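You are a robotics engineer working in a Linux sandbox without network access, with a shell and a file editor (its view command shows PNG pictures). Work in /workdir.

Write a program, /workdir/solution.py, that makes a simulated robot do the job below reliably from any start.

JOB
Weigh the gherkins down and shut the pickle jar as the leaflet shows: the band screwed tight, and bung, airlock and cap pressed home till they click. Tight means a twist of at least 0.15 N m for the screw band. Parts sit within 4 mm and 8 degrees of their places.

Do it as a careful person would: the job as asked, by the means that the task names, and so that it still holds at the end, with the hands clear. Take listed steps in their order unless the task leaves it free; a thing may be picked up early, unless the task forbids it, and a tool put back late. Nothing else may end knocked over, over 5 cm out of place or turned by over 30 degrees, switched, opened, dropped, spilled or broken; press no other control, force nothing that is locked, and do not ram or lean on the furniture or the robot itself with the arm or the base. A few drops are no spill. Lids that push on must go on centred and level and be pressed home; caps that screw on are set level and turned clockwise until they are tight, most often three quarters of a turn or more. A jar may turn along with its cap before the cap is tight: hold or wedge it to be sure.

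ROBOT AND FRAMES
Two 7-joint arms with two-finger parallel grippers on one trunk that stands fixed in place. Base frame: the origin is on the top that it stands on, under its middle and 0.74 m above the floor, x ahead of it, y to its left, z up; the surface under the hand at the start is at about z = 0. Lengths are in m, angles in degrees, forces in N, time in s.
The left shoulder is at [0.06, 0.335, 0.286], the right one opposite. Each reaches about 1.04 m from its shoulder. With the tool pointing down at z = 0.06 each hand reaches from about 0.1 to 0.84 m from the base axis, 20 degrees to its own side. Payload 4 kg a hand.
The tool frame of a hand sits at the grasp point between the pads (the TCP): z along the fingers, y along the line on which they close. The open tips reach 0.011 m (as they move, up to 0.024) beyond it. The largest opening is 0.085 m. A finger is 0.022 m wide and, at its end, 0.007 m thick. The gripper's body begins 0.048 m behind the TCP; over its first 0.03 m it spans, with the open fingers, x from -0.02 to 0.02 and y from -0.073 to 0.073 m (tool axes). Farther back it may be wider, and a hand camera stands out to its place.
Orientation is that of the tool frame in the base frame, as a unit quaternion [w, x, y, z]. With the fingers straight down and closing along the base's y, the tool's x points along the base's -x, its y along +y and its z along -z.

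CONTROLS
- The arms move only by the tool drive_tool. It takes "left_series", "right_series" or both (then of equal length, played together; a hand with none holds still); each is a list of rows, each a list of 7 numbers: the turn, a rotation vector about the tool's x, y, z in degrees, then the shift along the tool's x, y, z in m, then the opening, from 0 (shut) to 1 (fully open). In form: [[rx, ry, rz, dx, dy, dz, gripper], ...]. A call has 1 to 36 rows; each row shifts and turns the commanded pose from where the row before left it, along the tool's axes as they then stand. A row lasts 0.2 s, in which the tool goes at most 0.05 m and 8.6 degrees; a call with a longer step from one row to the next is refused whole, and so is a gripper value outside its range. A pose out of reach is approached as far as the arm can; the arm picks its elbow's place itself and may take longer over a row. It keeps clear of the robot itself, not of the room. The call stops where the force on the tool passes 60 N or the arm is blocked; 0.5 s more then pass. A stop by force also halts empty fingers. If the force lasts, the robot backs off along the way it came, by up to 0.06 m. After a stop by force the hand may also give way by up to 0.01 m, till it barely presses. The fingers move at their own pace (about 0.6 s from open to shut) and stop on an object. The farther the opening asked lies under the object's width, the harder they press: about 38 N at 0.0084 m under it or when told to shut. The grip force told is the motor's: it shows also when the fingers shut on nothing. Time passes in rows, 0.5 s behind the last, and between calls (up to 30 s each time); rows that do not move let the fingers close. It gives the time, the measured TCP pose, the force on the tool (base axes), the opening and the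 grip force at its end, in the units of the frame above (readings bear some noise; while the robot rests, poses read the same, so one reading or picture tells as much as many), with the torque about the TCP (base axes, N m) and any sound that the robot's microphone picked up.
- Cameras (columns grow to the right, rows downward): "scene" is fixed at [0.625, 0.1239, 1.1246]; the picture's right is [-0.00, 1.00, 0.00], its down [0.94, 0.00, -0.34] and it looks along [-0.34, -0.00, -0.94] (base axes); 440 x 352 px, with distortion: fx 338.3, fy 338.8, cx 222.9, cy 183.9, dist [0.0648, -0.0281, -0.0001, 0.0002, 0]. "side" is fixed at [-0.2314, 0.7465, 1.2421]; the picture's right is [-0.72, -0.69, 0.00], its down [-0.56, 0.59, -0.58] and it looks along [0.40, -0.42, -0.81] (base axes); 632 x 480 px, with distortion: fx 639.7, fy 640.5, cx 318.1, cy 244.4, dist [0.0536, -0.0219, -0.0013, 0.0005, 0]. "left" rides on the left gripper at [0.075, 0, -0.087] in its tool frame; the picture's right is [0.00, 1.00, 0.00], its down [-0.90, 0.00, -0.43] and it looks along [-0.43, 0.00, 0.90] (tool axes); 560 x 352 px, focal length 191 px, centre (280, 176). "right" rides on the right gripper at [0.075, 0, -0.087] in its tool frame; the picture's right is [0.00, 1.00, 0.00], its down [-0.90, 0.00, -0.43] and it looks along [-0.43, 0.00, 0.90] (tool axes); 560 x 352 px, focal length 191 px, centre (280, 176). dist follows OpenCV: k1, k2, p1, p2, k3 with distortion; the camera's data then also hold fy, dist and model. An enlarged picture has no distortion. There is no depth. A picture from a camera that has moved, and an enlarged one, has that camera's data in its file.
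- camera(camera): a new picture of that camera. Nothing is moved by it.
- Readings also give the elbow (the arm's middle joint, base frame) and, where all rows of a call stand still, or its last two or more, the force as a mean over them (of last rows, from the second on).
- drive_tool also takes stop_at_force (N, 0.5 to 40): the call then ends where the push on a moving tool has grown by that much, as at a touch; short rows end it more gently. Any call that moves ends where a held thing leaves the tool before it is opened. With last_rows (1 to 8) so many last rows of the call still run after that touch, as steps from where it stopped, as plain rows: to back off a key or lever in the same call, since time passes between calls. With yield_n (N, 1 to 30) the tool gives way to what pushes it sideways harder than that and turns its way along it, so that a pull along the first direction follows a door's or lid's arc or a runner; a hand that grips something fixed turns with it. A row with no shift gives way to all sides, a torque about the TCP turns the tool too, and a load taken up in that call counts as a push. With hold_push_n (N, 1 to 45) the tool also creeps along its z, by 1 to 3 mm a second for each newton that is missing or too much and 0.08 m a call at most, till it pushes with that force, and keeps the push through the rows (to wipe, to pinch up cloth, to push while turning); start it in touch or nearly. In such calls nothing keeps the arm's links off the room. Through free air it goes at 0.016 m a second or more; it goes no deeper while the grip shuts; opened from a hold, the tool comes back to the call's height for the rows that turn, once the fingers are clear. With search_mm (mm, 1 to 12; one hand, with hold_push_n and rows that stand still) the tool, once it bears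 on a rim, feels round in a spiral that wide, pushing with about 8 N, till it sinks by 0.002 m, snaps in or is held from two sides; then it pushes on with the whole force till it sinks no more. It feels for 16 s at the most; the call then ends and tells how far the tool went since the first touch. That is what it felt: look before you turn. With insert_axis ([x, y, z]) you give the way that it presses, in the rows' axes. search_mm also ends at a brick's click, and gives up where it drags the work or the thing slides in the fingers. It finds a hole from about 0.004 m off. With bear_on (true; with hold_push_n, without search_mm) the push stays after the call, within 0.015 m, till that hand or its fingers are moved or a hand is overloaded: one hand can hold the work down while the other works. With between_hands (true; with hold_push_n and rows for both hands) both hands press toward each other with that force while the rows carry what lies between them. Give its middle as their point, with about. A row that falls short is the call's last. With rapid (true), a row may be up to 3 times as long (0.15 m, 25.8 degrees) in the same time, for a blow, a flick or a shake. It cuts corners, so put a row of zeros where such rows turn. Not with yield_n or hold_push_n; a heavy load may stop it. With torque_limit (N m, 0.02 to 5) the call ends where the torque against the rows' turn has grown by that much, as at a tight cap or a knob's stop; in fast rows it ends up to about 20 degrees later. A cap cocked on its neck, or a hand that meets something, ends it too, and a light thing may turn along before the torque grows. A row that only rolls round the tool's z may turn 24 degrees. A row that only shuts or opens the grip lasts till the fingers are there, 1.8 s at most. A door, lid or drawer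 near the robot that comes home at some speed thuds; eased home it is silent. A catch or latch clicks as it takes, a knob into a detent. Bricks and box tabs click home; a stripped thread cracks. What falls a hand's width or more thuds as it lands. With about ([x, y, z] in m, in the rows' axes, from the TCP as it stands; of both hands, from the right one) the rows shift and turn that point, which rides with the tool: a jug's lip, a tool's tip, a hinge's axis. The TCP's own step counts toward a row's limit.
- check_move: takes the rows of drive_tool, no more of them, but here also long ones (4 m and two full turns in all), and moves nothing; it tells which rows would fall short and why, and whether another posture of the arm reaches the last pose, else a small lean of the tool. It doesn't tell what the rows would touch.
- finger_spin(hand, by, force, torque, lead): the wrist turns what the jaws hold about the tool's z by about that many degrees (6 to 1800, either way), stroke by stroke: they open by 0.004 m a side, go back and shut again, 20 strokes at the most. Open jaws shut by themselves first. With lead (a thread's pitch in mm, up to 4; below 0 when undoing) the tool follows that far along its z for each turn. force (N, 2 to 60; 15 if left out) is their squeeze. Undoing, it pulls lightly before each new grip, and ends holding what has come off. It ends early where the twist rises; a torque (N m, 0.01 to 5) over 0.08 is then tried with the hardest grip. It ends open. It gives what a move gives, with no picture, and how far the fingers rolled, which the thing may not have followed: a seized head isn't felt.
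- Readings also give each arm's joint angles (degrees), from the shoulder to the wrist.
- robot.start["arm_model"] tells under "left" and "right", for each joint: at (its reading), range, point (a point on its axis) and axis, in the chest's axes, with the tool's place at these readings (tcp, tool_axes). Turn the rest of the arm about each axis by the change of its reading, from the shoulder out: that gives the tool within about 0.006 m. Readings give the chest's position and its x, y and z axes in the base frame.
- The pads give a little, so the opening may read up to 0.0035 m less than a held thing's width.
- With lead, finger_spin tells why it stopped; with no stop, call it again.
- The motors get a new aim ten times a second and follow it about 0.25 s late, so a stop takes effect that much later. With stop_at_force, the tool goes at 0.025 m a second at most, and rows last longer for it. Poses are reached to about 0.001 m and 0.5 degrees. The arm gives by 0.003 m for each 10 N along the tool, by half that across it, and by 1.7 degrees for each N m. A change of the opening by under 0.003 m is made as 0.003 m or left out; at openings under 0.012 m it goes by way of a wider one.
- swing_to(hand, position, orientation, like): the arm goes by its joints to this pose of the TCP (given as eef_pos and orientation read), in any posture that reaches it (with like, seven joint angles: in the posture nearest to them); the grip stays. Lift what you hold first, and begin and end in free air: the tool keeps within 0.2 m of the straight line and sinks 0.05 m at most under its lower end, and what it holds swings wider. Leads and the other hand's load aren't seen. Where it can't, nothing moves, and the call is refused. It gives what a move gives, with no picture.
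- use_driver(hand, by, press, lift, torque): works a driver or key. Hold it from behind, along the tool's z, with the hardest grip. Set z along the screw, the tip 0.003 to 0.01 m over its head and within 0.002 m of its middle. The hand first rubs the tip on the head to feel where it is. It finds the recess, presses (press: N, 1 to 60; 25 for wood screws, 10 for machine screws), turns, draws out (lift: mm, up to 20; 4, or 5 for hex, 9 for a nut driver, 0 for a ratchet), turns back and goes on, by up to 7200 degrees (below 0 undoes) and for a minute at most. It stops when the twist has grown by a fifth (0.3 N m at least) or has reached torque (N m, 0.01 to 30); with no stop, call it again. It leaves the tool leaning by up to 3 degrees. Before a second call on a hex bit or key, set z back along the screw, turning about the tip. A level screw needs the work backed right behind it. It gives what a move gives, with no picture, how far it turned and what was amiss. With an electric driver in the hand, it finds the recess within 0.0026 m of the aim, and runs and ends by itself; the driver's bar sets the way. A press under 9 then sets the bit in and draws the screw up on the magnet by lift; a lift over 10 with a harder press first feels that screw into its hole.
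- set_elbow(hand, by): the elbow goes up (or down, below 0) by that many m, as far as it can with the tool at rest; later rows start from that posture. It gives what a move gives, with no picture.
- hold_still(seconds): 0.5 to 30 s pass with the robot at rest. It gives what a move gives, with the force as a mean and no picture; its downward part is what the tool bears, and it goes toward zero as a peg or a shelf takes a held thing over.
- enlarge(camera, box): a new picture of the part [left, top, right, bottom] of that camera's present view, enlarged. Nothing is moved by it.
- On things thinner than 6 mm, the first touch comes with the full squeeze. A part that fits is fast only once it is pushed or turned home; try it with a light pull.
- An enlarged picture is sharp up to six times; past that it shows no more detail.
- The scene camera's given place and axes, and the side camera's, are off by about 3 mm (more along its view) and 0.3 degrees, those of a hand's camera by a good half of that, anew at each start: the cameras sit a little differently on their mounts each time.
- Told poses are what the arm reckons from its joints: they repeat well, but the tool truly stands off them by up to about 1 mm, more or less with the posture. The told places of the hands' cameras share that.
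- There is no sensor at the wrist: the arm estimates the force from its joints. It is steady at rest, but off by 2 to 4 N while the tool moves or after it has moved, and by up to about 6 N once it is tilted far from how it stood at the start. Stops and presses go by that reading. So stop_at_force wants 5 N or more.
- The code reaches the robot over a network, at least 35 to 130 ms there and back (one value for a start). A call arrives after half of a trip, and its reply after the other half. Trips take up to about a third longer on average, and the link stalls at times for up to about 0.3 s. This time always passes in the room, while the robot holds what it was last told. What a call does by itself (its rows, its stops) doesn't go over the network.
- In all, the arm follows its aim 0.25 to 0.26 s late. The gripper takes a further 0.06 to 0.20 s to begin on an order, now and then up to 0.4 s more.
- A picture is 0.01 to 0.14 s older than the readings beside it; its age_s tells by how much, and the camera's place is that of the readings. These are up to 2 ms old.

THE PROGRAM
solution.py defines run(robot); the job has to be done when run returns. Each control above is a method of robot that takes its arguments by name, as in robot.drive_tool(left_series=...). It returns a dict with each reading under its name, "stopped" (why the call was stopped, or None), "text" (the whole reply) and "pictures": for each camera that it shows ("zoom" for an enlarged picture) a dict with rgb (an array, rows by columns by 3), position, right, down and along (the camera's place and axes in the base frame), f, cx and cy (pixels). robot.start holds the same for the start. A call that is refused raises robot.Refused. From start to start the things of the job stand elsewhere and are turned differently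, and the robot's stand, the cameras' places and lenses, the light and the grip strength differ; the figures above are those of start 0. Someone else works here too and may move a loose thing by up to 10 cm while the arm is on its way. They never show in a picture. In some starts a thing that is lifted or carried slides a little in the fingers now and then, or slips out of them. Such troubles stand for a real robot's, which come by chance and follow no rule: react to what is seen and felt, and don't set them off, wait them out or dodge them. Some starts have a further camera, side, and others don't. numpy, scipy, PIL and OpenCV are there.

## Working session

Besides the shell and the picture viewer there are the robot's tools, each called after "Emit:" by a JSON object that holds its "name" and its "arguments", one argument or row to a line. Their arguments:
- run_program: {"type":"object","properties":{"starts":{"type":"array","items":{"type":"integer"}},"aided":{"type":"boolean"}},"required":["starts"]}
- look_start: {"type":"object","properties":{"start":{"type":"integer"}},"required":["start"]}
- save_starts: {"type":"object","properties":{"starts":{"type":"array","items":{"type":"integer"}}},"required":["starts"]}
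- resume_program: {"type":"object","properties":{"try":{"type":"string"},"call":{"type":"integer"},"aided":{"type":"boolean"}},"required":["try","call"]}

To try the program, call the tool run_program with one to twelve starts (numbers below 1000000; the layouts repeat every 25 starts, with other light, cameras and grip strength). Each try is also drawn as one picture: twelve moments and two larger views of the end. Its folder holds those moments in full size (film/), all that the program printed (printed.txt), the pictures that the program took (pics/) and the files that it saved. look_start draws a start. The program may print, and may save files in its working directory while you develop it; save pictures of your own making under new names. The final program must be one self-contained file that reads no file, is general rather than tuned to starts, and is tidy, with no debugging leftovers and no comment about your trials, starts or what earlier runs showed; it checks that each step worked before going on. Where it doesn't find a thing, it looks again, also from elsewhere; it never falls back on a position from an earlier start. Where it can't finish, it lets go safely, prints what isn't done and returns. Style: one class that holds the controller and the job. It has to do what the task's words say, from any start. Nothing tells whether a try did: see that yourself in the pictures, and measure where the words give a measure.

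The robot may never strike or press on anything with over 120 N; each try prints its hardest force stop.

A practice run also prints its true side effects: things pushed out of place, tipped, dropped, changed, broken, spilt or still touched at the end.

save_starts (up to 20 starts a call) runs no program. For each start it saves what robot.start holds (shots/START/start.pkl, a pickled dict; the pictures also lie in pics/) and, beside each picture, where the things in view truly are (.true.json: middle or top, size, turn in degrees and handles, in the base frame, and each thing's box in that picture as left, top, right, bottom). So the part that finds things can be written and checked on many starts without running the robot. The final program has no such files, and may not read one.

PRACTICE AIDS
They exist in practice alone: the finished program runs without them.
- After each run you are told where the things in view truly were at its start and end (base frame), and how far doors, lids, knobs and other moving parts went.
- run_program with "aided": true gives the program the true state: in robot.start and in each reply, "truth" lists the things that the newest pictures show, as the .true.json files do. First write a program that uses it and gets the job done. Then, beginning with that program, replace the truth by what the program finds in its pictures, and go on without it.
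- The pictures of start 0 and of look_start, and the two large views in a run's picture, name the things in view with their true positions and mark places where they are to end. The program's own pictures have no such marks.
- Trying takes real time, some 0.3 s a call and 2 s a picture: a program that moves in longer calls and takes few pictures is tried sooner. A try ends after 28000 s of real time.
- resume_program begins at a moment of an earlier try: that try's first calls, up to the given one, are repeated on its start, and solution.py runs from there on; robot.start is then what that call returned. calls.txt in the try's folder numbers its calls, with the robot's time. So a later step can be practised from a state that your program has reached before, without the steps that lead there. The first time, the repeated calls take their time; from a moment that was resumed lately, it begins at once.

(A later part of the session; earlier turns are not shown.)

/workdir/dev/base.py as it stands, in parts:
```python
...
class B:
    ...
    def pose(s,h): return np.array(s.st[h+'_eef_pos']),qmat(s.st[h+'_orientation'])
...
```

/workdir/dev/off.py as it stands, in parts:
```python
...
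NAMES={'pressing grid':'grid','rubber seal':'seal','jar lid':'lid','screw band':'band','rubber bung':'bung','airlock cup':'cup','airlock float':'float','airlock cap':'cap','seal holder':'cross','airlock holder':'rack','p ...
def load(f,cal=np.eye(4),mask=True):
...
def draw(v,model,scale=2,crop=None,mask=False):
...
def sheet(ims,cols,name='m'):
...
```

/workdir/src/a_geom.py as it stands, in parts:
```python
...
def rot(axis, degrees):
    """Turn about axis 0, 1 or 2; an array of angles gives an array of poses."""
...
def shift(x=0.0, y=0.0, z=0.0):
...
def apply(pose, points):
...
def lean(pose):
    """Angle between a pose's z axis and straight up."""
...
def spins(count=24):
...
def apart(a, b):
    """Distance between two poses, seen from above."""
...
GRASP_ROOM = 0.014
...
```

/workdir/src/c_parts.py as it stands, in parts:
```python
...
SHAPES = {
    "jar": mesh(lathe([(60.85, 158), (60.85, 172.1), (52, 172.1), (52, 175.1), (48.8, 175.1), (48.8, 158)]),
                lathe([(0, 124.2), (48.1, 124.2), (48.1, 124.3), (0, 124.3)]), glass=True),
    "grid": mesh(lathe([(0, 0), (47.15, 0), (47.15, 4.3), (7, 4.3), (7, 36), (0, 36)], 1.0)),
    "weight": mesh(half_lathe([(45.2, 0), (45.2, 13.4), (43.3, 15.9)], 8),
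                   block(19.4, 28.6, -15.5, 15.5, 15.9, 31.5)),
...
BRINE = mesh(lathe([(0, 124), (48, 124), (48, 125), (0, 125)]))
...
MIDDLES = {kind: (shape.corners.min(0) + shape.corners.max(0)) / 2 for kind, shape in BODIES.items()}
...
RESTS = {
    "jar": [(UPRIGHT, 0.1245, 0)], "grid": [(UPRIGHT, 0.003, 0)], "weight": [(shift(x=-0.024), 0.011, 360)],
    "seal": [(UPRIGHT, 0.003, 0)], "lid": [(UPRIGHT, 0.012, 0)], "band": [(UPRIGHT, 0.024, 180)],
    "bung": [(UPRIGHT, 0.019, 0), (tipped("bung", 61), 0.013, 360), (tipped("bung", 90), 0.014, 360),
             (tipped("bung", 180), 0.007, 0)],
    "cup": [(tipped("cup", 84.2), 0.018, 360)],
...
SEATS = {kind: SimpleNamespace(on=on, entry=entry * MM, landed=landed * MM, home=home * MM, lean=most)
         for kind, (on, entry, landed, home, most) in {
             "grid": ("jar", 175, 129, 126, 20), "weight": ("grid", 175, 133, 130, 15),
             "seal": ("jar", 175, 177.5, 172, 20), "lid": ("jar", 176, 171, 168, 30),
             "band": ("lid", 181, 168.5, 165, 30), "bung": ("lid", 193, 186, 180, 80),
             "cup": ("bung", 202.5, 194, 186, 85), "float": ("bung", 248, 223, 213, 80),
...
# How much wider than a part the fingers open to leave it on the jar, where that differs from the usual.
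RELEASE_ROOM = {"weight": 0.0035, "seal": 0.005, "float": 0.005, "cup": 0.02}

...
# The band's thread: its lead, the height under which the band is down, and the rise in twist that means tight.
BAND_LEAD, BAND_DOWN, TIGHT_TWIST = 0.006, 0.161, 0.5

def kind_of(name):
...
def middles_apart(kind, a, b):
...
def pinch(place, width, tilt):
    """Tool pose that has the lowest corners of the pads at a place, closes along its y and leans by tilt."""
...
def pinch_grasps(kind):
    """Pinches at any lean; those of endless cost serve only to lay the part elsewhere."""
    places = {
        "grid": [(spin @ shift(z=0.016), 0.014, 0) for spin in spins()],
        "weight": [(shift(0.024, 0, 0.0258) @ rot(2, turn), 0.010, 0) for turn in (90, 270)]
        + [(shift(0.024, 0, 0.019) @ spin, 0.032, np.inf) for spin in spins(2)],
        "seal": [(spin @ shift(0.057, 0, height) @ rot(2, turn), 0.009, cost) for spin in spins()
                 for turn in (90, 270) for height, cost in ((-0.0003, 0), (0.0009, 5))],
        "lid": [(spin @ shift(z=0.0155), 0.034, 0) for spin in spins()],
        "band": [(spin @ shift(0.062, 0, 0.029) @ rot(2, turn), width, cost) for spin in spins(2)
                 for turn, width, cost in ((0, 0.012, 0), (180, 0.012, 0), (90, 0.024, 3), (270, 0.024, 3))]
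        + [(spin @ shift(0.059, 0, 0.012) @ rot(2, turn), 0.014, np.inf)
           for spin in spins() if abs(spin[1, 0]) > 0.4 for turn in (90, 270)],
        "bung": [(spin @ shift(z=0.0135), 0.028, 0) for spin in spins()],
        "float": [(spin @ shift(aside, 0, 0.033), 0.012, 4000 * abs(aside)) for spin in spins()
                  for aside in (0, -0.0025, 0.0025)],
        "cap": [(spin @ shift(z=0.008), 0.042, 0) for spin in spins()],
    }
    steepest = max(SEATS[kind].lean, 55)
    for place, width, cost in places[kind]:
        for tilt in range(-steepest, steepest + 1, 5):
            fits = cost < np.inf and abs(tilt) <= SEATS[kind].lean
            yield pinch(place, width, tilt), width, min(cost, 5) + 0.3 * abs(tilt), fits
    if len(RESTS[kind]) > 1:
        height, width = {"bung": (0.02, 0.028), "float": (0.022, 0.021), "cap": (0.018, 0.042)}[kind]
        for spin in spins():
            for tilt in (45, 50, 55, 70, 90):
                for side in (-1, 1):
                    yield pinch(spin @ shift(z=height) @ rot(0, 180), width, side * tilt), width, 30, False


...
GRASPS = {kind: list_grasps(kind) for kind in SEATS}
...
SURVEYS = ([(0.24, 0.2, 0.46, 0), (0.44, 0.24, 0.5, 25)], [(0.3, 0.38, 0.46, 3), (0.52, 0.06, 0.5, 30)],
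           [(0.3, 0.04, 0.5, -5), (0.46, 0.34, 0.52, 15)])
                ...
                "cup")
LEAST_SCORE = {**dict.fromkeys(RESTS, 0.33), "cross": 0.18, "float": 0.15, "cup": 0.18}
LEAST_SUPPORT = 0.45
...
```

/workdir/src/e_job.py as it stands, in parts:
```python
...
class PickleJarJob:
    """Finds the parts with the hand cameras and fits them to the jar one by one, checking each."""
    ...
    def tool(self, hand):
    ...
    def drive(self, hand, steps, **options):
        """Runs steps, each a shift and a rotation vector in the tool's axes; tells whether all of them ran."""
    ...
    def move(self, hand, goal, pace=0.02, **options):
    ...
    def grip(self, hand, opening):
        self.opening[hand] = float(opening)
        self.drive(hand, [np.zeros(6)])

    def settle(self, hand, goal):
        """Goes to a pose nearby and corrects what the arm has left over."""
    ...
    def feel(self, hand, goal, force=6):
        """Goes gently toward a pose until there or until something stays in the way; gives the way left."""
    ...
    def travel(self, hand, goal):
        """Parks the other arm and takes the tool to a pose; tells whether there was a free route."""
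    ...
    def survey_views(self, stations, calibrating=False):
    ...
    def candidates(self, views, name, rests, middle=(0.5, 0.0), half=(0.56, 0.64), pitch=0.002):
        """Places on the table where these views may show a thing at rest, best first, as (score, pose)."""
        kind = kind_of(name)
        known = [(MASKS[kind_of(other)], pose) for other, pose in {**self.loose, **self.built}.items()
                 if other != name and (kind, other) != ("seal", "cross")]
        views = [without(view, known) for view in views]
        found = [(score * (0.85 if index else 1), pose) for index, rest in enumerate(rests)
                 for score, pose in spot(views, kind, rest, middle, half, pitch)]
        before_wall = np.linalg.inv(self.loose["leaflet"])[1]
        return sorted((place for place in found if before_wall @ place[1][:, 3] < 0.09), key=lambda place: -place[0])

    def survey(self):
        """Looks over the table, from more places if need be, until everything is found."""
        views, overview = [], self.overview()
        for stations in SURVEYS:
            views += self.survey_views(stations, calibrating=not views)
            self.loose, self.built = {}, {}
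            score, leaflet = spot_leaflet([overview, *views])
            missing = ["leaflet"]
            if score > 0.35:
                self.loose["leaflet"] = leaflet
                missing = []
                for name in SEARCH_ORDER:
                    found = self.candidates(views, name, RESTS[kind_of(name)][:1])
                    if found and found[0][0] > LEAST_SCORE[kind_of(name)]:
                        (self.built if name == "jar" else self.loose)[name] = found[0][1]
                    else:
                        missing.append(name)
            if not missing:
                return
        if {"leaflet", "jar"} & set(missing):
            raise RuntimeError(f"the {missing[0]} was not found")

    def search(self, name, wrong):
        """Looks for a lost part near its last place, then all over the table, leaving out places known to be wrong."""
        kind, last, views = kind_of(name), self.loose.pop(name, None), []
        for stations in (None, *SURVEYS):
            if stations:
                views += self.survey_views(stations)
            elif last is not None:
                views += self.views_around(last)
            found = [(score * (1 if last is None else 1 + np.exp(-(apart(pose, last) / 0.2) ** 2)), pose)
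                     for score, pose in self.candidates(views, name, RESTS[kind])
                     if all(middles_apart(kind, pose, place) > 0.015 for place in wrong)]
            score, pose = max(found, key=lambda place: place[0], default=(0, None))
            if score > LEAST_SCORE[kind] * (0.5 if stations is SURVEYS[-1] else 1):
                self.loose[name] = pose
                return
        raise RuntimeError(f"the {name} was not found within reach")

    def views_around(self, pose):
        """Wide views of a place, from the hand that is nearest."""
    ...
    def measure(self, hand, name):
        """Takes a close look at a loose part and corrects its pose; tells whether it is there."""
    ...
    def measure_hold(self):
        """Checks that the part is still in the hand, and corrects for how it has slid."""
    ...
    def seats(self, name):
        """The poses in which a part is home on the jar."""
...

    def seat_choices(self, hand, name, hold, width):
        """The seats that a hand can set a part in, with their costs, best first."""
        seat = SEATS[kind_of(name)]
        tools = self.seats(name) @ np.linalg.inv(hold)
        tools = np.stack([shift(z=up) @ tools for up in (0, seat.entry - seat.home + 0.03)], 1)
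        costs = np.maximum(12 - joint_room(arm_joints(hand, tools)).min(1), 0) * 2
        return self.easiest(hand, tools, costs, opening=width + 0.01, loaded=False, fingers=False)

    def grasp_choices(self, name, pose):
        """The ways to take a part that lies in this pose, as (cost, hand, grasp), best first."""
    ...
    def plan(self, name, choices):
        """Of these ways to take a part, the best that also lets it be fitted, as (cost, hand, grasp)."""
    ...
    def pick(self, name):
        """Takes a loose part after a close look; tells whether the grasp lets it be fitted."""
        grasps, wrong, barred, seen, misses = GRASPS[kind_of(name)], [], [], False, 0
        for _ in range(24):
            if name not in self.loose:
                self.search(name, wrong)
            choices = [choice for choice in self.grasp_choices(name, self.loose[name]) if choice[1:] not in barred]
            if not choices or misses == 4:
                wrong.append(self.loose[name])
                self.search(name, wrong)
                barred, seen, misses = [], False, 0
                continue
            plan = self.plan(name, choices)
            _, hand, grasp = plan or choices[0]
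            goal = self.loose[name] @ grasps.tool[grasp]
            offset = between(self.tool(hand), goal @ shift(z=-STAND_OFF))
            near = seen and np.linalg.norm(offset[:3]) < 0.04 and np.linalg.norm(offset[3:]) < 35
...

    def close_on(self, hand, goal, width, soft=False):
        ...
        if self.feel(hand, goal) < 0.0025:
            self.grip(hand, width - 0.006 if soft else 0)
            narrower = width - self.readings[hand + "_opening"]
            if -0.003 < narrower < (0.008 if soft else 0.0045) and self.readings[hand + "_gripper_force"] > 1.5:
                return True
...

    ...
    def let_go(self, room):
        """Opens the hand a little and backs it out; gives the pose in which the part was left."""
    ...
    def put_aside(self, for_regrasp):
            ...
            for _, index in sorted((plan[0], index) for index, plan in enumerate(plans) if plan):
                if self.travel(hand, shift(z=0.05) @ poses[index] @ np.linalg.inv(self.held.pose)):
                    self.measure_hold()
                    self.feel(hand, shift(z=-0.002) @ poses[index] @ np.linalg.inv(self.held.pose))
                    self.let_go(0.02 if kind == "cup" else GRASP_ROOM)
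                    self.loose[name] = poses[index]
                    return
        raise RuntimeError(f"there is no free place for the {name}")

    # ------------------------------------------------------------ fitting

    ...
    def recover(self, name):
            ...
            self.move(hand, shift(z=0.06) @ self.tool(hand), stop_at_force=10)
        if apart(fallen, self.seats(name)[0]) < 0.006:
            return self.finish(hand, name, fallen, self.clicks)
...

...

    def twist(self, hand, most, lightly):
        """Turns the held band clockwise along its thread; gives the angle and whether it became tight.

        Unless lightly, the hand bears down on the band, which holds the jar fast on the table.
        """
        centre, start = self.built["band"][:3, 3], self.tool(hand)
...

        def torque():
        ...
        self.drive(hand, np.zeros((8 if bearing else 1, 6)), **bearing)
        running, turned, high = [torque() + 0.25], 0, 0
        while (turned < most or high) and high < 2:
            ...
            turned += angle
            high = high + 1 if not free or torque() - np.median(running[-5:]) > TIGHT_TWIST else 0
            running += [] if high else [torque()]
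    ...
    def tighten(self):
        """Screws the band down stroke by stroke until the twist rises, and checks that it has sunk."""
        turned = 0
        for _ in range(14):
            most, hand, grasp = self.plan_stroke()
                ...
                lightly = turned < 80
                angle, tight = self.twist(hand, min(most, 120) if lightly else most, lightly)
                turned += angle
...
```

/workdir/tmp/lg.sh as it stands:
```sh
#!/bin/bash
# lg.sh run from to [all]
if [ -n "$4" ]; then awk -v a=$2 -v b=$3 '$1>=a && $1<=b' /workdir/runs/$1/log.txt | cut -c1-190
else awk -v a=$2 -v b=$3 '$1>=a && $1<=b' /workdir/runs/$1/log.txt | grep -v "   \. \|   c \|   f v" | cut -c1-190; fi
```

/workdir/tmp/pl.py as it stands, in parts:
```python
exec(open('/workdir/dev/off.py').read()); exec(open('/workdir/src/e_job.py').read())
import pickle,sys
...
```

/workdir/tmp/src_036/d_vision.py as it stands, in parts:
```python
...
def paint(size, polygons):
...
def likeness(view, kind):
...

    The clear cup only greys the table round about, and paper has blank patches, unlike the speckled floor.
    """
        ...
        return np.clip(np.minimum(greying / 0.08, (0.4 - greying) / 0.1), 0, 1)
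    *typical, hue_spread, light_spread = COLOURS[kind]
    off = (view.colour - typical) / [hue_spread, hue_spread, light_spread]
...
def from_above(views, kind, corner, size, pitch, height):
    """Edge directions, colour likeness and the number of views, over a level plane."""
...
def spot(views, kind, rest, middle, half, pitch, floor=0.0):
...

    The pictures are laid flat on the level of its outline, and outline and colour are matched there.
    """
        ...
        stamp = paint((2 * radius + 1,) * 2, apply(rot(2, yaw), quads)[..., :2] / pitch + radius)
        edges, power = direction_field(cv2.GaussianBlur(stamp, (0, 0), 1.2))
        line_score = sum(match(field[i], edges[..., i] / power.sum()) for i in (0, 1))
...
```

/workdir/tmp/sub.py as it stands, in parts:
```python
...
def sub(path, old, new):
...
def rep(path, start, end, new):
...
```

View /workdir/tmp/m.png

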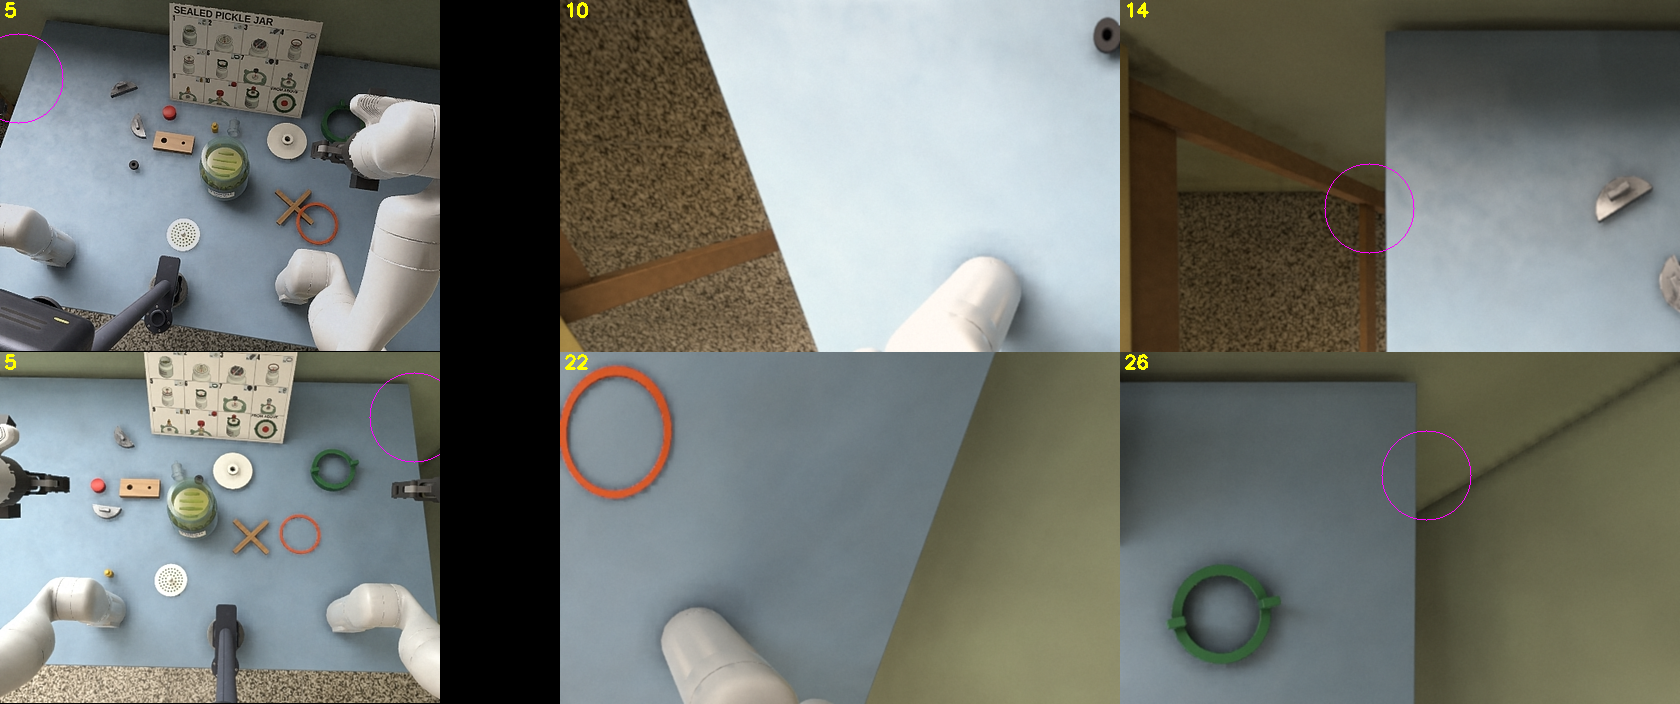

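```bash
cd /workdir; cp -r src tmp/src_042; python3 - <<'E'
exec(open('/workdir/tmp/sub.py').read())
rep('d_vision.py','''    The clear cup only greys''','''    *typical, hue_spread''','''    The clear cup only greys the bluish table round about, and paper has blank patches, unlike the speckled floor.
    """
    if kind == "cup":
        warmth = view.colour[..., 0] - view.colour[..., 1]
        window = 2 * int(min(0.06 * view.lens[0, 0] / view.pose[2, 3], 120)) + 1
        ground = cv2.medianBlur(np.clip(128 + 200 * warmth, 0, 255).astype(np.uint8), window) / np.float32(200) - 0.64
        return np.clip(np.minimum((warmth - ground) / 0.08, (0.4 - warmth + ground) / 0.1), 0, 1) * (ground < 0.1)
''')
rep('e_job.py','''        before_wall = np.linalg.inv''','''    def survey(self)''','''
        def on_table(pose):
            along, behind, _ = apply(np.linalg.inv(self.loose["leaflet"]) @ pose, MIDDLES[kind])
            return behind < (-0.1 if abs(along) < 0.23 else 0.09)

        return sorted((place for place in found if on_table(place[1])), key=lambda place: -place[0])

''')
E
(python3 tmp/sv2.py 036_start{0,3,4,5,7,8,9} > tmp/o1.txt & python3 tmp/sv2.py 036_start10 042_start{11,12,13,14,15,16} > tmp/o2.txt; wait); cat tmp/o1.txt tmp/o2.txt; python3 - <<'E'
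exec(open('/workdir/tmp/pl.py').read().split("if __name__")[0])
import re
for r in ['036_start%d'%i for i in(0,3,4,5,7,8,9,10)]+['042_start%d'%i for i in range(11,17)]:
    l=re.search(r'= survey -> None (.*)',open(f'/workdir/runs/{r}/log.txt').read())[1]; out={}
    for m in re.finditer(r'([a-z]+(?: \d)?)\(([-\d.]+),([-\d.]+),([-\d.]+) y(-?\d+)',l): out[m[1]]=shift(float(m[2])/1e3,float(m[3])/1e3)@rot(2,float(m[5]))
    L=np.linalg.inv(out.pop('leaflet')); Q={k:apply(L@p,MIDDLES[kind_of(k)])[:2]*1e3 for k,p in out.items() if k!='cup'}
    a=max((k for k in Q if abs(Q[k][0])<260),key=lambda k:Q[k][1]); b=max(Q,key=lambda k:Q[k][1]); print(r,a,Q[a].round(),b,Q[b].round())
E
```

```text
036_start0 8  0.13*OK3 0.11(322,-392|415,-332)
036_start0 16  0.34*OK3 0.11(362,470|-448,-352) 0.11(314,-406|429,-339)
036_start3 8  0.49*OK3
036_start3 16  0.46*OK3
036_start4 8  0.29*OK3 0.09(52,88|-564,-295)
036_start4 16  0.28*OK3
036_start5 8  0.27*OK4 0.14(8,290|-261,-631) 0.10(-24,296|-264,-664)
036_start7 8  0.34*OK1
036_start7 16  0.33*OK1 0.11(2,-68|138,-697)
036_start8 8  0.47*OK4 0.18(200,30|-78,-472) 0.12(20,284|-338,-643)
036_start8 16  0.36*OK4 0.19(200,30|-78,-472) 0.12(20,284|-338,-643)
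036_start9 8  0.27*OK6 0.10(156,346|-338,-18)
036_start9 16  0.33*OK2 0.08(160,342|-334,-23)
036_start10 8  0.43*OK3 0.09(216,-116|-56,-437)
042_start11 8  0.42*OK11 0.14(374,144|-62,-334) 0.12(20,282|-206,-685)
042_start11 16  0.36*OK10 0.15(370,128|-46,-338) 0.12(20,282|-206,-685)
042_start12 8  0.64*OK1 0.12(484,-122|27,-192) 0.10(282,-186|95,-393)
042_start12 16  0.67*OK1 0.10(484,-122|27,-192) 0.10(22,284|-371,-661)
042_start13 8  0.30*OK6
042_start13 16  0.25*OK8
042_start14 8  0.16(168,388|-331,-520) 0.14(18,284|-221,-666) 0.13(708,358|-319,21)
042_start14 16  0.29*OK1 0.14(18,284|-221,-666) 0.10(2,-68|131,-670)
042_start15 8  0.29*OK3 0.07(6,-64|92,-708)
042_start15 16  0.28*OK6 0.07(6,-64|92,-708)
042_start16 8  0.48*OK2 0.15(18,288|-339,-646) 0.11(4,258|-309,-660)
036_start0 lid [ 136. -193.] weight 2 [-315. -181.]
036_start3 weight 1 [ -23. -188.] weight 2 [-296. -145.]
036_start4 bung [-252.  -74.] bung [-252.  -74.]
036_start5 lid [ 188. -194.] band [ 352. -140.]
036_start7 lid [  59. -207.] weight 1 [-304. -123.]
036_start8 lid [  50. -188.] lid [  50. -188.]
036_start9 weight 1 [-212. -163.] band [ 340. -156.]
036_start10 cap [-195. -173.] float [-363. -104.]
042_start11 weight 2 [-104. -181.] weight 2 [-104. -181.]
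042_start12 cap [-200. -150.] weight 2 [-368.  -83.]
042_start13 lid [ 260. -192.] lid [ 260. -192.]
042_start14 weight 1 [ -49. -180.] weight 2 [-297.  -66.]
042_start15 lid [  26. -208.] lid [  26. -208.]
042_start16 lid [ 215. -210.] weight 1 [-273. -190.]
```

```bash
cd /workdir; tmp/lg.sh 042_start11 385 484 a | grep -v "   c \|swing" | cut -c1-150 | head -120
```

```text
 385    = search bung -> None (533.3,157.8,5.9 y60 t61.0)
 385   = recover bung -> False 
 385   { pick bung
 385    = plan bung -> (13.25,left,11) 
 386       . drive l (449.6,188.8,248.3 y-90 t179.7) F [ 0.3 -0.4  0.6] w85.1/0  Mz0.19
 389        f v389 [4.0, 4.0, 0.5, 0.3, 0.3, 7.0] su 0.62 [ 2.   1.4 -0.4 -0.1  0.1  5.7]
 389        f v389 [4.0, 4.0, 0.5, 0.3, 0.3, 0.0] su 0.39 [-1.  -1.2  0.1  0.   0.   0. ]
 389        f v389 [4.0, 4.0, 0.5, 0.3, 0.3, 0.0] su 0.43 [-13.9  -2.1   0.    0.   -0.    0. ]
 389        f v389 [4.0, 4.0, 0.5, 0.3, 0.3, 7.0] su 0.61 [ 0.  -0.6 -0.4 -0.1  0.1  5.7]
 389        f v389 [4.0, 4.0, 0.5, 0.3, 0.3, 7.0] su 0.32 [-0.  -1.8 -0.  -0.   0.  -2.1]
 389        f v389 [4.0, 4.0, 0.5, 0.3, 0.3, 7.0] su 0.28 [-1.   2.1 -0.  -0.   0.  12.4]
 389        f v389 [4.0, 4.0, 0.5, 0.3, 0.3, 7.0] su 0.24 [ 2.2 -0.7  0.   0.  -0.   8. ]
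 389        f v389 [4.0, 4.0, 0.5, 0.3, 0.3, 0.0] su 0.30 [ 0.5  0.2  0.1  0.  -0.   0. ]
 389        f v389 [4.0, 4.0, 0.5, 0.3, 0.3, 0.0] su 0.21 [-8.2 -2.9  0.  -0.   0.   0. ]
 389        f v389 [4.0, 4.0, 0.5, 0.3, 0.3, 7.0] su 0.23 [-3.9  6.1 -0.   0.  -0.  -3.1]
 389        f v389 [4.0, 4.0, 0.5, 0.3, 0.3, 7.0] su 0.21 [ 5.5 -2.5  0.  -0.   0.   0.6]
 389        f v389 [4.0, 4.0, 0.5, 0.3, 0.3, 7.0] su 0.24 [  2.8   6.    0.    0.    0.  -13.5]
 389    = measure left bung -> True (536.1,158.8,5.5 y66 t61.2)T(540,167,11 f-11 y-14 t63)
 389    = plan bung -> (12.84,left,12) 
 390       . drive l (571.3,223.4,87.8 y-120 t143.8) F [-0.7  1.1 -0.6] w41.6/0  Mz0.36
 392        . drive l (557.5,206.3,48.9 y-114 t138.8) F [-0.1  3.2 -1.5] w41.6/0  Mz0.49
 393         . drive l (549.6,188.5,25.7 y-114 t138.8) F [ 0.2  0.7 -1.2] w41.6/0  Mz0.23
 393     = feel left -> 0.0005301 
 394        . drive l (549.4,188.6,26.1 y-115 t139.0) F [ 0.3  0.7 -1.1] w22.9/3  Mz0.19
 394    = close_on left -> True 
 395       . drive l (549.0,188.4,55.9 y-115 t139.0) F [ 0.8  1.3 -1.7] w22.9/3  Mz-0.15
 397        f v397 [1.0, 0.4, 0.4, 0.4, 0.6, 0.7] su 0.68 [ 0.2  0.2  0.1 -0.   1.   0. ]
 397        f v397 [5.0, 0.4, 5.0, 0.6, 8.0, 1.0] su 0.71 [ 0.4  0.2 -0.3 -0.2  1.6  0.2]
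 397    = measure_hold -> None bung(535.3,158.5,35.6 y65 t62.2)T(540,167,40 f19 y-14 t63)
 397   = pick bung -> True 
 397   { lower bung
 401        f v401 [3.0, 3.0, 0.5, 0.0, 0.0, 3.0] su 0.84 [ 1.5  1.5 -0.4  0.   0.  -0.3]
 401        f v401 [1.2, 1.2, 0.0, 0.0, 0.0, 0.0] su 0.77 [-0.9 -0.   0.   0.   0.   0. ]
 401    = sight -> True (351.2,-3.7,0.0 y-0 t0.0)T(351,-4,88 f0 y-145 t0)
 404        f v404 [1.0, 0.4, 0.4, 0.4, 0.6, 0.7] su 0.67 [-0.9 -0.1 -0.1 -0.   0.4 -0.1]
 404        f v404 [5.0, 0.4, 5.0, 0.6, 8.0, 1.0] su 0.69 [-0.8 -0.1 -0.4  0.1  1.3 -0.1]
 404    = measure_hold -> None bung(350.1,-3.5,218.4 y90 t0.4)T(350,-3,229 f218 y22 t1)
 405       . drive l (350.0,-7.4,243.1 y-90 t158.3) F [0.2 0.  2.6] w24.9/8  Mz0.13
 406       . drive l (350.2,-6.7,236.1 y-90 t159.0) F [-0.2 -0.1  1.3] w26.0/15  Mz0.19
 407       . drive l (350.0,-6.9,236.3 y-90 t158.4) F [-0.1 -0.3  1. ] w26.0/15  Mz0.22
 408       . drive l (350.0,-6.9,236.0 y-90 t158.5) F [-0.4 -0.4  1. ] w26.0/16  Mz0.22
 409       . drive l (350.2,-7.9,236.2 y-90 t158.4) F [-1.   0.   2.2] w26.0/15  Mz0.11
 410        . drive l (350.2,-7.8,229.5 y-90 t158.4) F [-0.5 -0.8  3. ] w26.0/15 STOP Mz0.08
 411        . drive l (350.2,-7.7,229.5 y-90 t158.4) F [-0.3 -1.2  3.3] w26.0/15 STOP Mz0.02
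 411    = feel left -> 0.01536 (350.2,-4.4,191.4 y90 t0.1)
 412      >> drive_tool ['the left tool went since the first touch: [-0.0012, 0.0002, -0.0002]', 'stopped in row 8 (left hand): it sank and bears agai
 412       . drive l (348.8,-7.5,229.1 y-88 t158.5) F [ 0.3 -0.1  3.4] w26.0/15 STOP Mz-0.01
 413       . drive l (348.7,-7.5,230.1 y-88 t158.4) F [-0.2  0.   1.5] w26.0/15  Mz-0.03
 414       . drive l (350.1,-7.1,256.9 y-90 t158.7) F [ 0.4 -1.2  1.4] w26.0/15  Mz0.23
 416        f v416 [1.0, 0.4, 0.4, 0.4, 0.6, 0.7] su 0.66 [ 0.1  0.  -0.2  0.1 -0.2 -0.1]
 416        f v416 [5.0, 0.4, 5.0, 0.6, 8.0, 1.0] su 0.68 [ 0.3  0.  -0.6  0.1 -0.  -0.1]
 416    = measure_hold -> None bung(349.6,-3.8,218.1 y90 t0.0)T(349,-3,229 f218 y23 t1)
 419        f v419 [3.0, 3.0, 0.5, 0.0, 0.0, 3.0] su 0.91 [ 0.3 -0.  -0.4  0.   0.  -0. ]
 419        f v419 [1.2, 1.2, 0.0, 0.0, 0.0, 0.0] su 0.77 [-0.1  0.1  0.   0.   0.   0. ]
 419    = sight -> True (351.5,-3.7,0.0 y-0 t0.0)T(351,-4,88 f0 y-145 t0)
 422        f v422 [1.0, 0.4, 0.4, 0.4, 0.6, 0.7] su 0.67 [0.2 0.1 0.  0.  0.1 0. ]
 422        f v422 [5.0, 0.4, 5.0, 0.6, 8.0, 1.0] su 0.69 [ 0.3  0.1 -0.1 -0.   0.2  0. ]
 422    = measure_hold -> None bung(349.8,-4.3,218.1 y90 t0.1)T(350,-4,229 f218 y23 t1)
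 423       . drive l (350.5,-6.9,243.0 y-90 t158.7) F [ 0.1 -0.9  1.8] w26.0/15  Mz0.11
 424       . drive l (350.5,-6.5,236.0 y-90 t158.7) F [ 0.4 -1.5  1.5] w26.0/15  Mz0.13
 425        . drive l (350.1,-7.3,229.4 y-90 t158.7) F [ 0.3 -1.2  2.8] w26.0/15 STOP Mz0.17
 426        . drive l (350.1,-7.2,229.4 y-90 t158.7) F [-0.1 -1.9  2.6] w26.0/15 STOP Mz0.03
 426    = feel left -> 0.01529 (349.9,-4.5,191.3 y90 t0.2)
 427      >> drive_tool ['the left tool went since the first touch: [-0.0016, -0.0008, -0.0052]', 'stopped in row 8 (left hand): it sank and bears aga
 427       . drive l (348.5,-7.9,224.2 y-87 t158.4) F [ 0.  -0.3  1.2] w26.0/15 STOP Mz0.01
 428       . drive l (348.5,-7.9,224.2 y-87 t158.4) F [0.  0.  0.9] w26.0/15  Mz0.00
 429       . drive l (350.4,-6.2,257.3 y-90 t158.9) F [-0.9 -0.7  0.8] w26.0/15  Mz-0.10
 431        f v431 [1.0, 0.4, 0.4, 0.4, 0.6, 0.7] su 0.63 [-0.7 -0.1 -0.5 -0.  -0.7  0. ]
 431        f v431 [5.0, 0.4, 5.0, 0.6, 8.0, 1.0] su 0.68 [-0.4 -0.2 -1.  -0.1 -1.1  0. ]
 431    = measure_hold -> None bung(350.4,-2.8,219.4 y90 t0.5)T(350,-3,230 f219 y23 t2)
 434        f v434 [3.0, 3.0, 0.5, 0.0, 0.0, 3.0] su 0.88 [-0.   0.  -0.4  0.   0.   0. ]
 434        f v434 [1.2, 1.2, 0.0, 0.0, 0.0, 0.0] su 0.77 [0.1 0.1 0.  0.  0.  0. ]
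 434    = sight -> True (351.5,-3.7,0.0 y-0 t0.0)T(351,-4,88 f0 y-145 t0)
 437        f v437 [1.0, 0.4, 0.4, 0.4, 0.6, 0.7] su 0.63 [ 0.2  0.3 -0.2 -0.1 -0.2  0.1]
 437        f v437 [5.0, 0.4, 5.0, 0.6, 8.0, 1.0] su 0.66 [ 0.5  0.2 -0.6 -0.3 -0.3  0.3]
 437    = measure_hold -> None bung(351.2,-3.5,218.3 y90 t0.2)T(351,-3,229 f218 y23 t2)
 438       . drive l (351.8,-7.0,242.2 y-90 t159.3) F [-0.8 -0.2  1.2] w26.0/16  Mz0.10
 439       . drive l (351.1,-6.7,235.7 y-90 t159.5) F [0.4 0.1 1.2] w26.0/15  Mz-0.11
 440       . drive l (351.2,-6.4,234.4 y-90 t159.5) F [0.6 0.3 1. ] w26.0/15  Mz-0.10
 441       . drive l (351.5,-6.9,235.7 y-90 t159.9) F [ 0.5 -0.5  1. ] w26.0/15  Mz-0.11
 442       . drive l (352.8,-7.3,235.5 y-90 t159.4) F [ 0.2 -0.8  1.4] w26.0/15  Mz-0.05
 443        . drive l (350.6,-7.1,228.5 y-90 t159.4) F [-1.  -0.9  2.1] w26.0/16 STOP Mz0.19
 444        . drive l (350.7,-7.1,228.6 y-90 t159.4) F [-1.2 -1.3  2.6] w26.0/15 STOP Mz0.21
 444    = feel left -> 0.0153 (350.3,-4.2,191.3 y90 t0.1)
 445      >> drive_tool ['the left tool went since the first touch: [0.0004, 0.0051, -0.0026]', 'stopped in row 8 (left hand): it sank and bears again
 445       . drive l (350.7,-1.8,225.8 y-89 t159.7) F [-1.4 -0.6  2.3] w26.0/15 STOP Mz-0.04
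 446       . drive l (350.8,-1.4,226.6 y-89 t159.7) F [-1.  -0.7  1.1] w26.0/15  Mz-0.09
 447       . drive l (351.6,-6.9,255.4 y-90 t159.8) F [ 1.6 -1.   0.9] w26.0/16  Mz0.03
 449        f v449 [1.0, 0.4, 0.4, 0.4, 0.6, 0.7] su 0.22 [ 2.   0.2  0.2 -0.1  0.3  0.1]
 449        f v449 [5.0, 0.4, 5.0, 0.6, 8.0, 1.0] su 0.62 [-0.6 -0.2 -0.2 -0.3 13.2  0.4]
 449    = measure_hold -> None bung(351.1,-9.1,219.4 y90 t13.4)T(351,-6,230 f214 y22 t15)
 452        f v452 [3.0, 3.0, 0.5, 0.0, 0.0, 3.0] su 0.85 [ 0.2  0.  -0.1  0.   0.   0.4]
 452        f v452 [1.2, 1.2, 0.0, 0.0, 0.0, 0.0] su 0.71 [-0.6 -0.5  0.   0.   0.   0. ]
 452    = sight -> True (351.7,-3.7,0.0 y0 t0.0)T(351,-4,88 f0 y-145 t0)
 455        f v455 [1.0, 0.4, 0.4, 0.4, 0.6, 0.7] su 0.64 [-0.2 -0.2 -0.1  0.1 -0.  -0.3]
 455        f v455 [5.0, 0.4, 5.0, 0.6, 8.0, 1.0] su 0.72 [ 3.1 -0.2 -5.5  0.   3.8 -0.1]
 455    = measure_hold -> None bung(346.0,-9.3,220.8 y60 t3.7)T(350,-2,229 f217 y-7 t1)
 456       . drive l (348.4,-4.6,237.3 y-120 t142.8) F [ 0.7 -0.2  1.2] w26.0/14  Mz0.08
 457       . drive l (348.8,-4.7,229.9 y-120 t142.3) F [-0.5 -1.4  1.2] w26.0/15  Mz-0.08
 458       . drive l (348.8,-4.7,229.8 y-119 t142.3) F [-0.2 -1.9  1.1] w26.0/15  Mz-0.14
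 459       . drive l (348.7,-4.1,231.0 y-120 t142.8) F [ 0.3 -1.5  0.6] w26.0/15  Mz-0.25
 460       . drive l (348.6,-4.2,229.5 y-120 t142.8) F [ 0.5 -1.4  0.6] w26.0/15  Mz-0.20
 461        . drive l (348.5,-4.4,227.3 y-120 t142.8) F [ 0.5 -1.4  2. ] w26.0/15 STOP Mz-0.15
 462        . drive l (348.3,-4.7,227.3 y-120 t142.5) F [ 0.2 -1.7  1.3] w26.0/15 STOP Mz-0.19
 462    = feel left -> 0.01914 (349.0,-3.7,195.1 y60 t0.1)
 463       . drive l (348.5,-4.2,250.2 y-120 t142.5) F [ 1.8 -1.1  1. ] w26.0/15  Mz-0.15
 465        f v465 [1.0, 0.4, 0.4, 0.4, 0.6, 0.7] su 0.65 [ 0.2 -0.   0.2 -0.  -0.   0. ]
 465        f v465 [5.0, 0.4, 5.0, 0.6, 8.0, 1.0] su 0.66 [-0.1 -0.   0.6 -0.  -0.1  0. ]
 465    = measure_hold -> None bung(349.1,-3.3,217.4 y60 t0.1)T(353,3,226 f214 y-7 t2)
 468        f v468 [3.0, 3.0, 0.5, 0.0, 0.0, 3.0] su 0.83 [-0.4  0.1  0.1  0.   0.  -0.2]
 468        f v468 [1.2, 1.2, 0.0, 0.0, 0.0, 0.0] su 0.67 [-0.7  0.   0.   0.   0.   0. ]
 468    = sight -> True (351.3,-3.5,0.0 y-0 t0.0)T(351,-4,88 f0 y-145 t0)
 471        f v471 [1.0, 0.4, 0.4, 0.4, 0.6, 0.7] su 0.71 [ 0.1  0.2  0.1  0.  -0.1  0.1]
 471        f v471 [5.0, 0.4, 5.0, 0.6, 8.0, 1.0] su 0.64 [-3.3  0.   4.7 -0.  -1.   0. ]
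 471    = measure_hold -> None bung(349.0,-4.7,217.8 y60 t0.1)T(353,2,226 f215 y-7 t2)
 472       . drive l (348.3,-6.4,237.9 y-120 t142.5) F [ 2.1 -0.7  1.3] w26.0/15  Mz0.22
 473       . drive l (348.7,-6.0,230.0 y-120 t142.4) F [ 1.6 -0.2  1.5] w26.0/15  Mz0.08
 474       . drive l (348.3,-6.2,231.2 y-119 t142.9) F [ 2.5 -0.6  1.3] w26.0/15  Mz-0.01
 475       . drive l (348.1,-6.0,230.4 y-120 t142.5) F [2.2 0.  1.2] w26.0/15  Mz-0.02
 476       . drive l (349.1,-6.4,230.5 y-120 t142.5) F [2.1 0.4 1.3] w26.0/15  Mz-0.05
```

```bash
cd /workdir; cat tmp/pl2.py; python3 - <<'E'
exec(open('/workdir/tmp/sub.py').read())
sub('e_job.py','abs(along) < 0.23','abs(along) < 0.222')
sub('c_parts.py','"cup": 0.18}','"cup": 0.2}')
# weight grasps
rep('c_parts.py','''        "weight": [(shift(0.024, 0, 0.0258)''','''        "seal": [(spin @ shift(0.057''','''        "weight": [(shift(0.018, 0, 0.0175) @ spin, 0.032, 0) for spin in spins(2)]
        + [(shift(0.024, 0, 0.0175) @ rot(2, turn), 0.010, np.inf) for turn in (90, 270)],
''')
rep('c_parts.py','''            fits = cost < np.inf''','''    if len(RESTS[kind]) > 1:''','''            tool = pinch(place, width, tilt)
            against_rim = kind == "weight" and tool[0, 2] < -0.01
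            fits = cost < np.inf and abs(tilt) <= SEATS[kind].lean and not against_rim
            yield tool, width, min(cost, 5) + 0.3 * abs(tilt), fits
''')
sub('c_parts.py','"weight": 0.0035,','"weight": 0.004,')
sub('c_parts.py','BAND_LEAD, BAND_DOWN, TIGHT_TWIST = 0.006, 0.161, 0.5','BAND_LEAD, BAND_DOWN, TIGHT_TWIST = 0.006, 0.161, 0.45')
# perspective stamps
rep('d_vision.py','''    The pictures are laid flat on''','''        edges, power = direction_field''','''    The pictures are laid flat on the level of its outline, and outline and colour are matched there. The outline
    is taken from straight above, but for a single view, as that sees it in the middle.
    """
    pose, level, period = rest
    size = tuple(int(2 * extent / pitch) for extent in half)
    corner = np.array(middle[:2]) - half
    *field, like, _ = from_above(views, kind, corner, size, pitch, floor + level)
    quads = apply(pose, (BRINE if kind == "jar" else SHAPES[kind]).quads)
    ray = views[0].pose[:3, 3] - [*middle[:2], floor + level] if len(views) == 1 else np.array([0, 0, 1])
    parallax = (level - quads[..., 2:]) * ray[:2] / ray[2]
    radius = int((np.linalg.norm(quads[..., :2], axis=2) + np.linalg.norm(parallax, axis=2)).max() / pitch) + 6
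    best, turn = np.zeros(size[::-1], np.float32), np.zeros(size[::-1])
    for yaw in np.arange(0, period, min(np.degrees(4 / radius) + 1, 10)) if period else [0]:
        stamp = paint((2 * radius + 1,) * 2, (apply(rot(2, yaw), quads)[..., :2] + parallax) / pitch + radius)
''')
# grip retry, bung
sub('e_job.py','''        self.opening[hand] = float(opening)
        self.drive(hand, [np.zeros(6)])
''','''        self.opening[hand] = float(opening)
        if not self.drive(hand, [np.zeros(6)]):
            self.drive(hand, [np.zeros(6)])
''')
sub('e_job.py','width - 0.006 if soft else 0','width - 0.01 if soft else 0')
sub('e_job.py','(0.008 if soft else 0.0045)','(0.0095 if soft else 0.0045)')
# soft penalties for wrong places
rep('e_job.py','''    def search(self, name, wrong):''','''            score, pose = max(found, key''','''    def search(self, name, doubted):
        """Looks for a lost part near its last place, then all over the table; doubted places count for less."""
        kind, last, views = kind_of(name), self.loose.pop(name, None), []

        def odds(pose):
            nearness = 0 if last is None else np.exp(-(apart(pose, last) / 0.2) ** 2)
            return (1 + nearness) * 0.4 ** sum(middles_apart(kind, pose, place) < 0.02 for place in doubted)

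        for stations in (None, *SURVEYS):
            if stations:
                views += self.survey_views(stations)
            elif last is not None:
                views += self.views_around(last)
            found = [(score * odds(pose), pose) for score, pose in self.candidates(views, name, RESTS[kind])]
''')
rep('e_job.py','''        grasps, wrong, barred, seen, misses''','''            plan = self.plan(name, choices)''','''        grasps, doubted, barred, seen, misses = GRASPS[kind_of(name)], [], [], False, 0
        for _ in range(24):
            if name not in self.loose:
                self.search(name, doubted)
            choices = [choice for choice in self.grasp_choices(name, self.loose[name]) if choice[1:] not in barred]
            if (misses or not choices) and self.over_seat(name, self.loose[name]):
                raise InterruptedError(f"the {name} could not be taken off the jar")
            if not choices or misses == 4:
                doubted.append(self.loose[name])
                self.search(name, doubted)
                barred, seen, misses = [], False, 0
                continue
''')
sub('e_job.py','''    def seat_choices(self''','''    def over_seat(self, name, pose):
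        return apart(pose, self.seats(name)[0]) < 0.006

    def seat_choices(self''')
sub('e_job.py','if apart(fallen, self.seats(name)[0]) < 0.006:','if self.over_seat(name, fallen):')
rep('e_job.py','''                if self.travel(hand, shift(z=0.05) @ poses[index]''','''        raise RuntimeError(f"there is no free place''','''                if self.travel(hand, shift(z=0.05) @ poses[index] @ np.linalg.inv(self.held.pose)):
                    self.measure_hold()
                    goal = poses[index] @ np.linalg.inv(self.held.pose)
                    if self.feel(hand, shift(z=-0.002) @ goal) < 0.007:
                        self.let_go(0.02 if kind == "cup" else GRASP_ROOM)
                        self.loose[name] = poses[index]
                        return
                    self.move(hand, shift(z=0.05) @ goal)
''')
# twist baseline
sub('e_job.py','def twist(self, hand, most, lightly):','def twist(self, hand, most, lightly, running):')
sub('e_job.py','''        Unless lightly, the hand bears down on the band, which holds the jar fast on the table.
''','''        Unless lightly, the hand bears down on the band, which holds the jar fast on the table. running gathers
        the torques that the band takes while it runs free.
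''')
sub('e_job.py','running, turned, high = [torque() + 0.25], 0, 0','running.append(torque())\n        turned, high = 0, 0')
sub('e_job.py','np.median(running[-5:])','np.median(running[-25:])')
sub('e_job.py','''        turned = 0
        for _ in range(14):''','''        turned, running = 0, []
        for _ in range(14):''')
sub('e_job.py','min(most, 120) if lightly else most, lightly)','min(most, 120) if lightly else most, lightly, running)')
E
python3 - <<'E'
import pickle,numpy as np
out=pickle.load(open('/workdir/tmp/tq.pkl','rb'))
for k,st in out.items():
    run=[]; worst=-9; hit=None
    for light,tot,d in st:
        if not len(d): continue
        run.append(d[0,1]); prev=-9
        for a,t,*_ in d[1:-1]:
            e=t-np.median(run[-25:])
            if tot+a<355: worst=max(worst,e)
            if e>.45: hit=hit or tot+a
            else: run.append(t)
    print(k,'%.2f'%worst,hit,end=' | ')
E
```

```text
exec(open('/workdir/tmp/pl.py').read().split("if __name__")[0])
for n in range(20):
    j=job(n); out=[]
    for name in STEPS:
        if name not in j.loose: out.append(name+'?'); continue
        if name=='cup':
            m=apply(j.loose['cup'],MIDDLES['cup']); s=''
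            for yaw in range(0,360,30):
                P=shift(*m[:2])@rot(2,yaw)@RESTS['cup'][0][0]; c=j.grasp_choices('cup',P); s+='x' if not c else 'D' if j.plan('cup',c) else 's'
            out.append(s)
        else:
            c=j.grasp_choices(name,j.loose[name]); p=j.plan(name,c) if c else None
            out.append(f'{name}:X' if not c else f'{name}:s' if not p else '%s%.0f'%(p[1][0],p[0]))
        j.loose.pop(name); j.built[name]=j.seats(name)[0] if SEATS[kind_of(name)].on in j.built else shift(*j.built['jar'][:2,3],SEATS[kind_of(name)].home)
    print(n,*out,flush=True)
030_start1 0.34 375.0 | 031_start2 0.30 368.9 | 031_start4 0.19 384.7 | 031_start6 0.26 369.1 | 031_start7 0.19 372.2 | 036_start0 0.26 369.8 | 036_start10 0.26 374.70000000000005 | 036_start3 0.29 369.2 | 036_start4 0.16 369.1 | 036_start5 0.24 378.4 | 036_start7 0.17 382.9 | 036_start8 0.20 370.3 | 036_start9 0.44 368.3 | 042_start11 0.26 378.7 | 042_start13 0.25 369.5 | 042_start14 0.27 374.1 | 042_start16 0.24 372.6 | 042_start4 0.26 367.9 | 042_start5 0.21 372.70000000000005 | 042_start8 0.22 370.0 | 042_start9 0.29 368.70000000000005 | 
```

```bash
cd /workdir; cat > tmp/ms.py <<'E'
exec(open('/workdir/dev/off.py').read()); exec(open('/workdir/src/e_job.py').read())
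import sys,re
def test(run,n,name):
    c=json.load(open(f'/workdir/runs/{run}/v{n}.json')); v=load(f'/workdir/runs/{run}/v{n}',np.array(c['cal']))
    j=PickleJarJob(SimpleNamespace(start={})); j.loose={k:np.array(p) for k,p in c['loose'].items()}; j.built={k:np.array(p) for k,p in c['built'].items()}
    j.dropped={name}; j.zoom=lambda *a:v; t0=time.time(); r=j.measure(v.hand,name); p=j.loose[name]; k=kind_of(name)
    T=[t for t in c['truth'] if NAMES[t['name']]==k]
    print(run,n,name,r,apply(p,MIDDLES[k])*1e3,round(lean(p)),[(np.round(np.array(t['centre'])*1e3),t['tilt']) for t in T],'%.1fs'%(time.time()-t0),flush=True)
    return draw(v,[(SHAPES[k],p)],0.6)
if __name__=='__main__':
    ims=[]
    for run in sorted(os.listdir('/workdir/runs')):
        if not run.startswith(('042','041','040')): continue
        log=open(f'/workdir/runs/{run}/log.txt').read()
        for m in re.finditer(r'(\d+) += measure \w+ (bung|float|cap) -> .*T\(.* t(\d+)\)',log):
            if int(m[3])>20: ims.append(test(run,int(m[1]),m[2]))
    sheet(ims,5)
E
(python3 tmp/pl2.py > tmp/o1.txt 2>&1 & python3 tmp/ms.py > tmp/o2.txt 2>&1; wait); cat tmp/o1.txt tmp/o2.txt
```

```text
0 r18 l2 l11 l6 r5 r9 l1 DDDDDDDDDDDD r13 r9
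1 l5 l3 r12 l8 r1 r2 l1 DDDDDDDDDDDD l2 l8
2 r5 l13 l7 l12 r2 r1 r10 DDDDDDDDDDDD r14 l6
3 r8 l3 r15 l16 l2 l15 l5 DDDDDDDDDDDD l3 l6
4 r8 r16 l5 r4 l2 band:s l13 DDDDDDsDDDDD l2 r7
5 r7 l4 l8 r12 r3 r3 l22 DDDDDDDDDDDD l13 l11
6 r10 r6 r10 r6 l2 l9 l6 DDDDDDDDDDDD l10 r5
7 r12 l6 l2 r9 l2 r4 l3 DDDDDDDDDDDD l19 l3
8 l5 l6 l9 l8 r1 r2 l6 DDDDDDDDDDDD r5 l3
9 r9 r8 l9 r3 l2 l11 l3 DDxsssssxDDD r9 l6
10 r6 l5 l8 l8 r1 r2 l22 DDDDDDDDDDDD l3 l3
11 l1 l2 l10 l10 r1 r3 l1 DDDDDDDDDDDD l10 r6
12 r4 l6 l8 r12 r1 r1 l8 DDDDDDDDDDDD r1 l6
13 r13 l4 weight 2:s l7 r4 r5 r13 DDDDDDDDDDDD l12 r8
14 r11 l3 l3 l8 r3 r2 l10 DDDDsssDDDDD r3 l1
15 l6 l2 r11 l6 l1 r3 l7 DDDDDDDDDDDD l4 r12
16 r5 l6 r5 r14 r3 r2 l15 DDDDDDDDDDDD r1 r15
17 r12 l2 l2 r11 r1 r2 l15 DDDDDDDDDDDD l3 l5
18 r6 l3 weight 2:s l12 r1 r2 r18 DDDDDDDDDDDD l6 l3
19 l11 l5 r36 l8 r5 r5 l13 DDDDsssDDDDD l1 l18
041_start0 364 cap True [ 82.21 144.27  10.91] 180 [(array([ 82., 144.,  12.]), 180)] 1.2s
041_start0 383 cap True [111.76 121.54  10.95] 180 [(array([112., 121.,  12.]), 180)] 1.6s
041_start0 487 cap True [509.25  38.45  11.17] 180 [(array([509.,  38.,  12.]), 180)] 1.0s
041_start0 597 cap True [524.86 188.01  11.52] 180 [] 1.0s
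041_start0 601 cap True [524.23 188.03  11.15] 180 [] 1.1s
041_start0 709 cap True [526.46 188.23  11.12] 180 [(array([527., 189.,  12.]), 180)] 1.0s
042_start11 389 bung True [540.04 167.43  10.7 ] 61 [(array([540., 167.,  11.]), 63)] 1.2s
042_start11 608 float True [231.59 185.93  10.07] 90 [(array([231., 185.,  10.]), 88)] 1.1s
042_start11 612 float True [231.07 185.95  10.35] 90 [(array([231., 185.,  10.]), 88)] 0.8s
042_start11 616 float True [231.   185.53  10.29] 90 [(array([231., 185.,  10.]), 88)] 0.8s
042_start14 381 bung True [ 258.32 -257.49   10.62] 61 [(array([ 258., -259.,   11.]), 63)] 1.5s
042_start14 444 bung True [ 258.57 -258.18   10.49] 61 [(array([ 258., -259.,   11.]), 63)] 1.6s
042_start16 353 bung True [501.4   -8.79  11.09] 180 [(array([502.,  -9.,  11.]), 180)] 1.4s
042_start16 357 bung True [501.7  -11.32  11.78] 180 [(array([502.,  -9.,  11.]), 180)] 1.7s
042_start4 522 float True [380.89 225.08  10.44] 90 [(array([381., 225.,  10.]), 90)] 0.6s
042_start4 576 cap True [181.59 101.6   20.58] 90 [(array([182., 101.,  21.]), 90)] 1.5s
042_start5 426 bung True [ 516.48 -318.62   10.92] 61 [(array([ 516., -318.,   11.]), 63)] 1.2s
042_start5 489 bung True [ 516.39 -316.95   10.85] 61 [(array([ 516., -318.,   11.]), 63)] 1.6s
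042_start8 375 bung True [ 225.48 -184.61   10.82] 61 [(array([ 225., -185.,   11.]), 63)] 1.2s
042_start9 519 float True [290.23   1.96  10.38] 90 [(array([290.,   1.,  10.]), 90)] 0.6s
```

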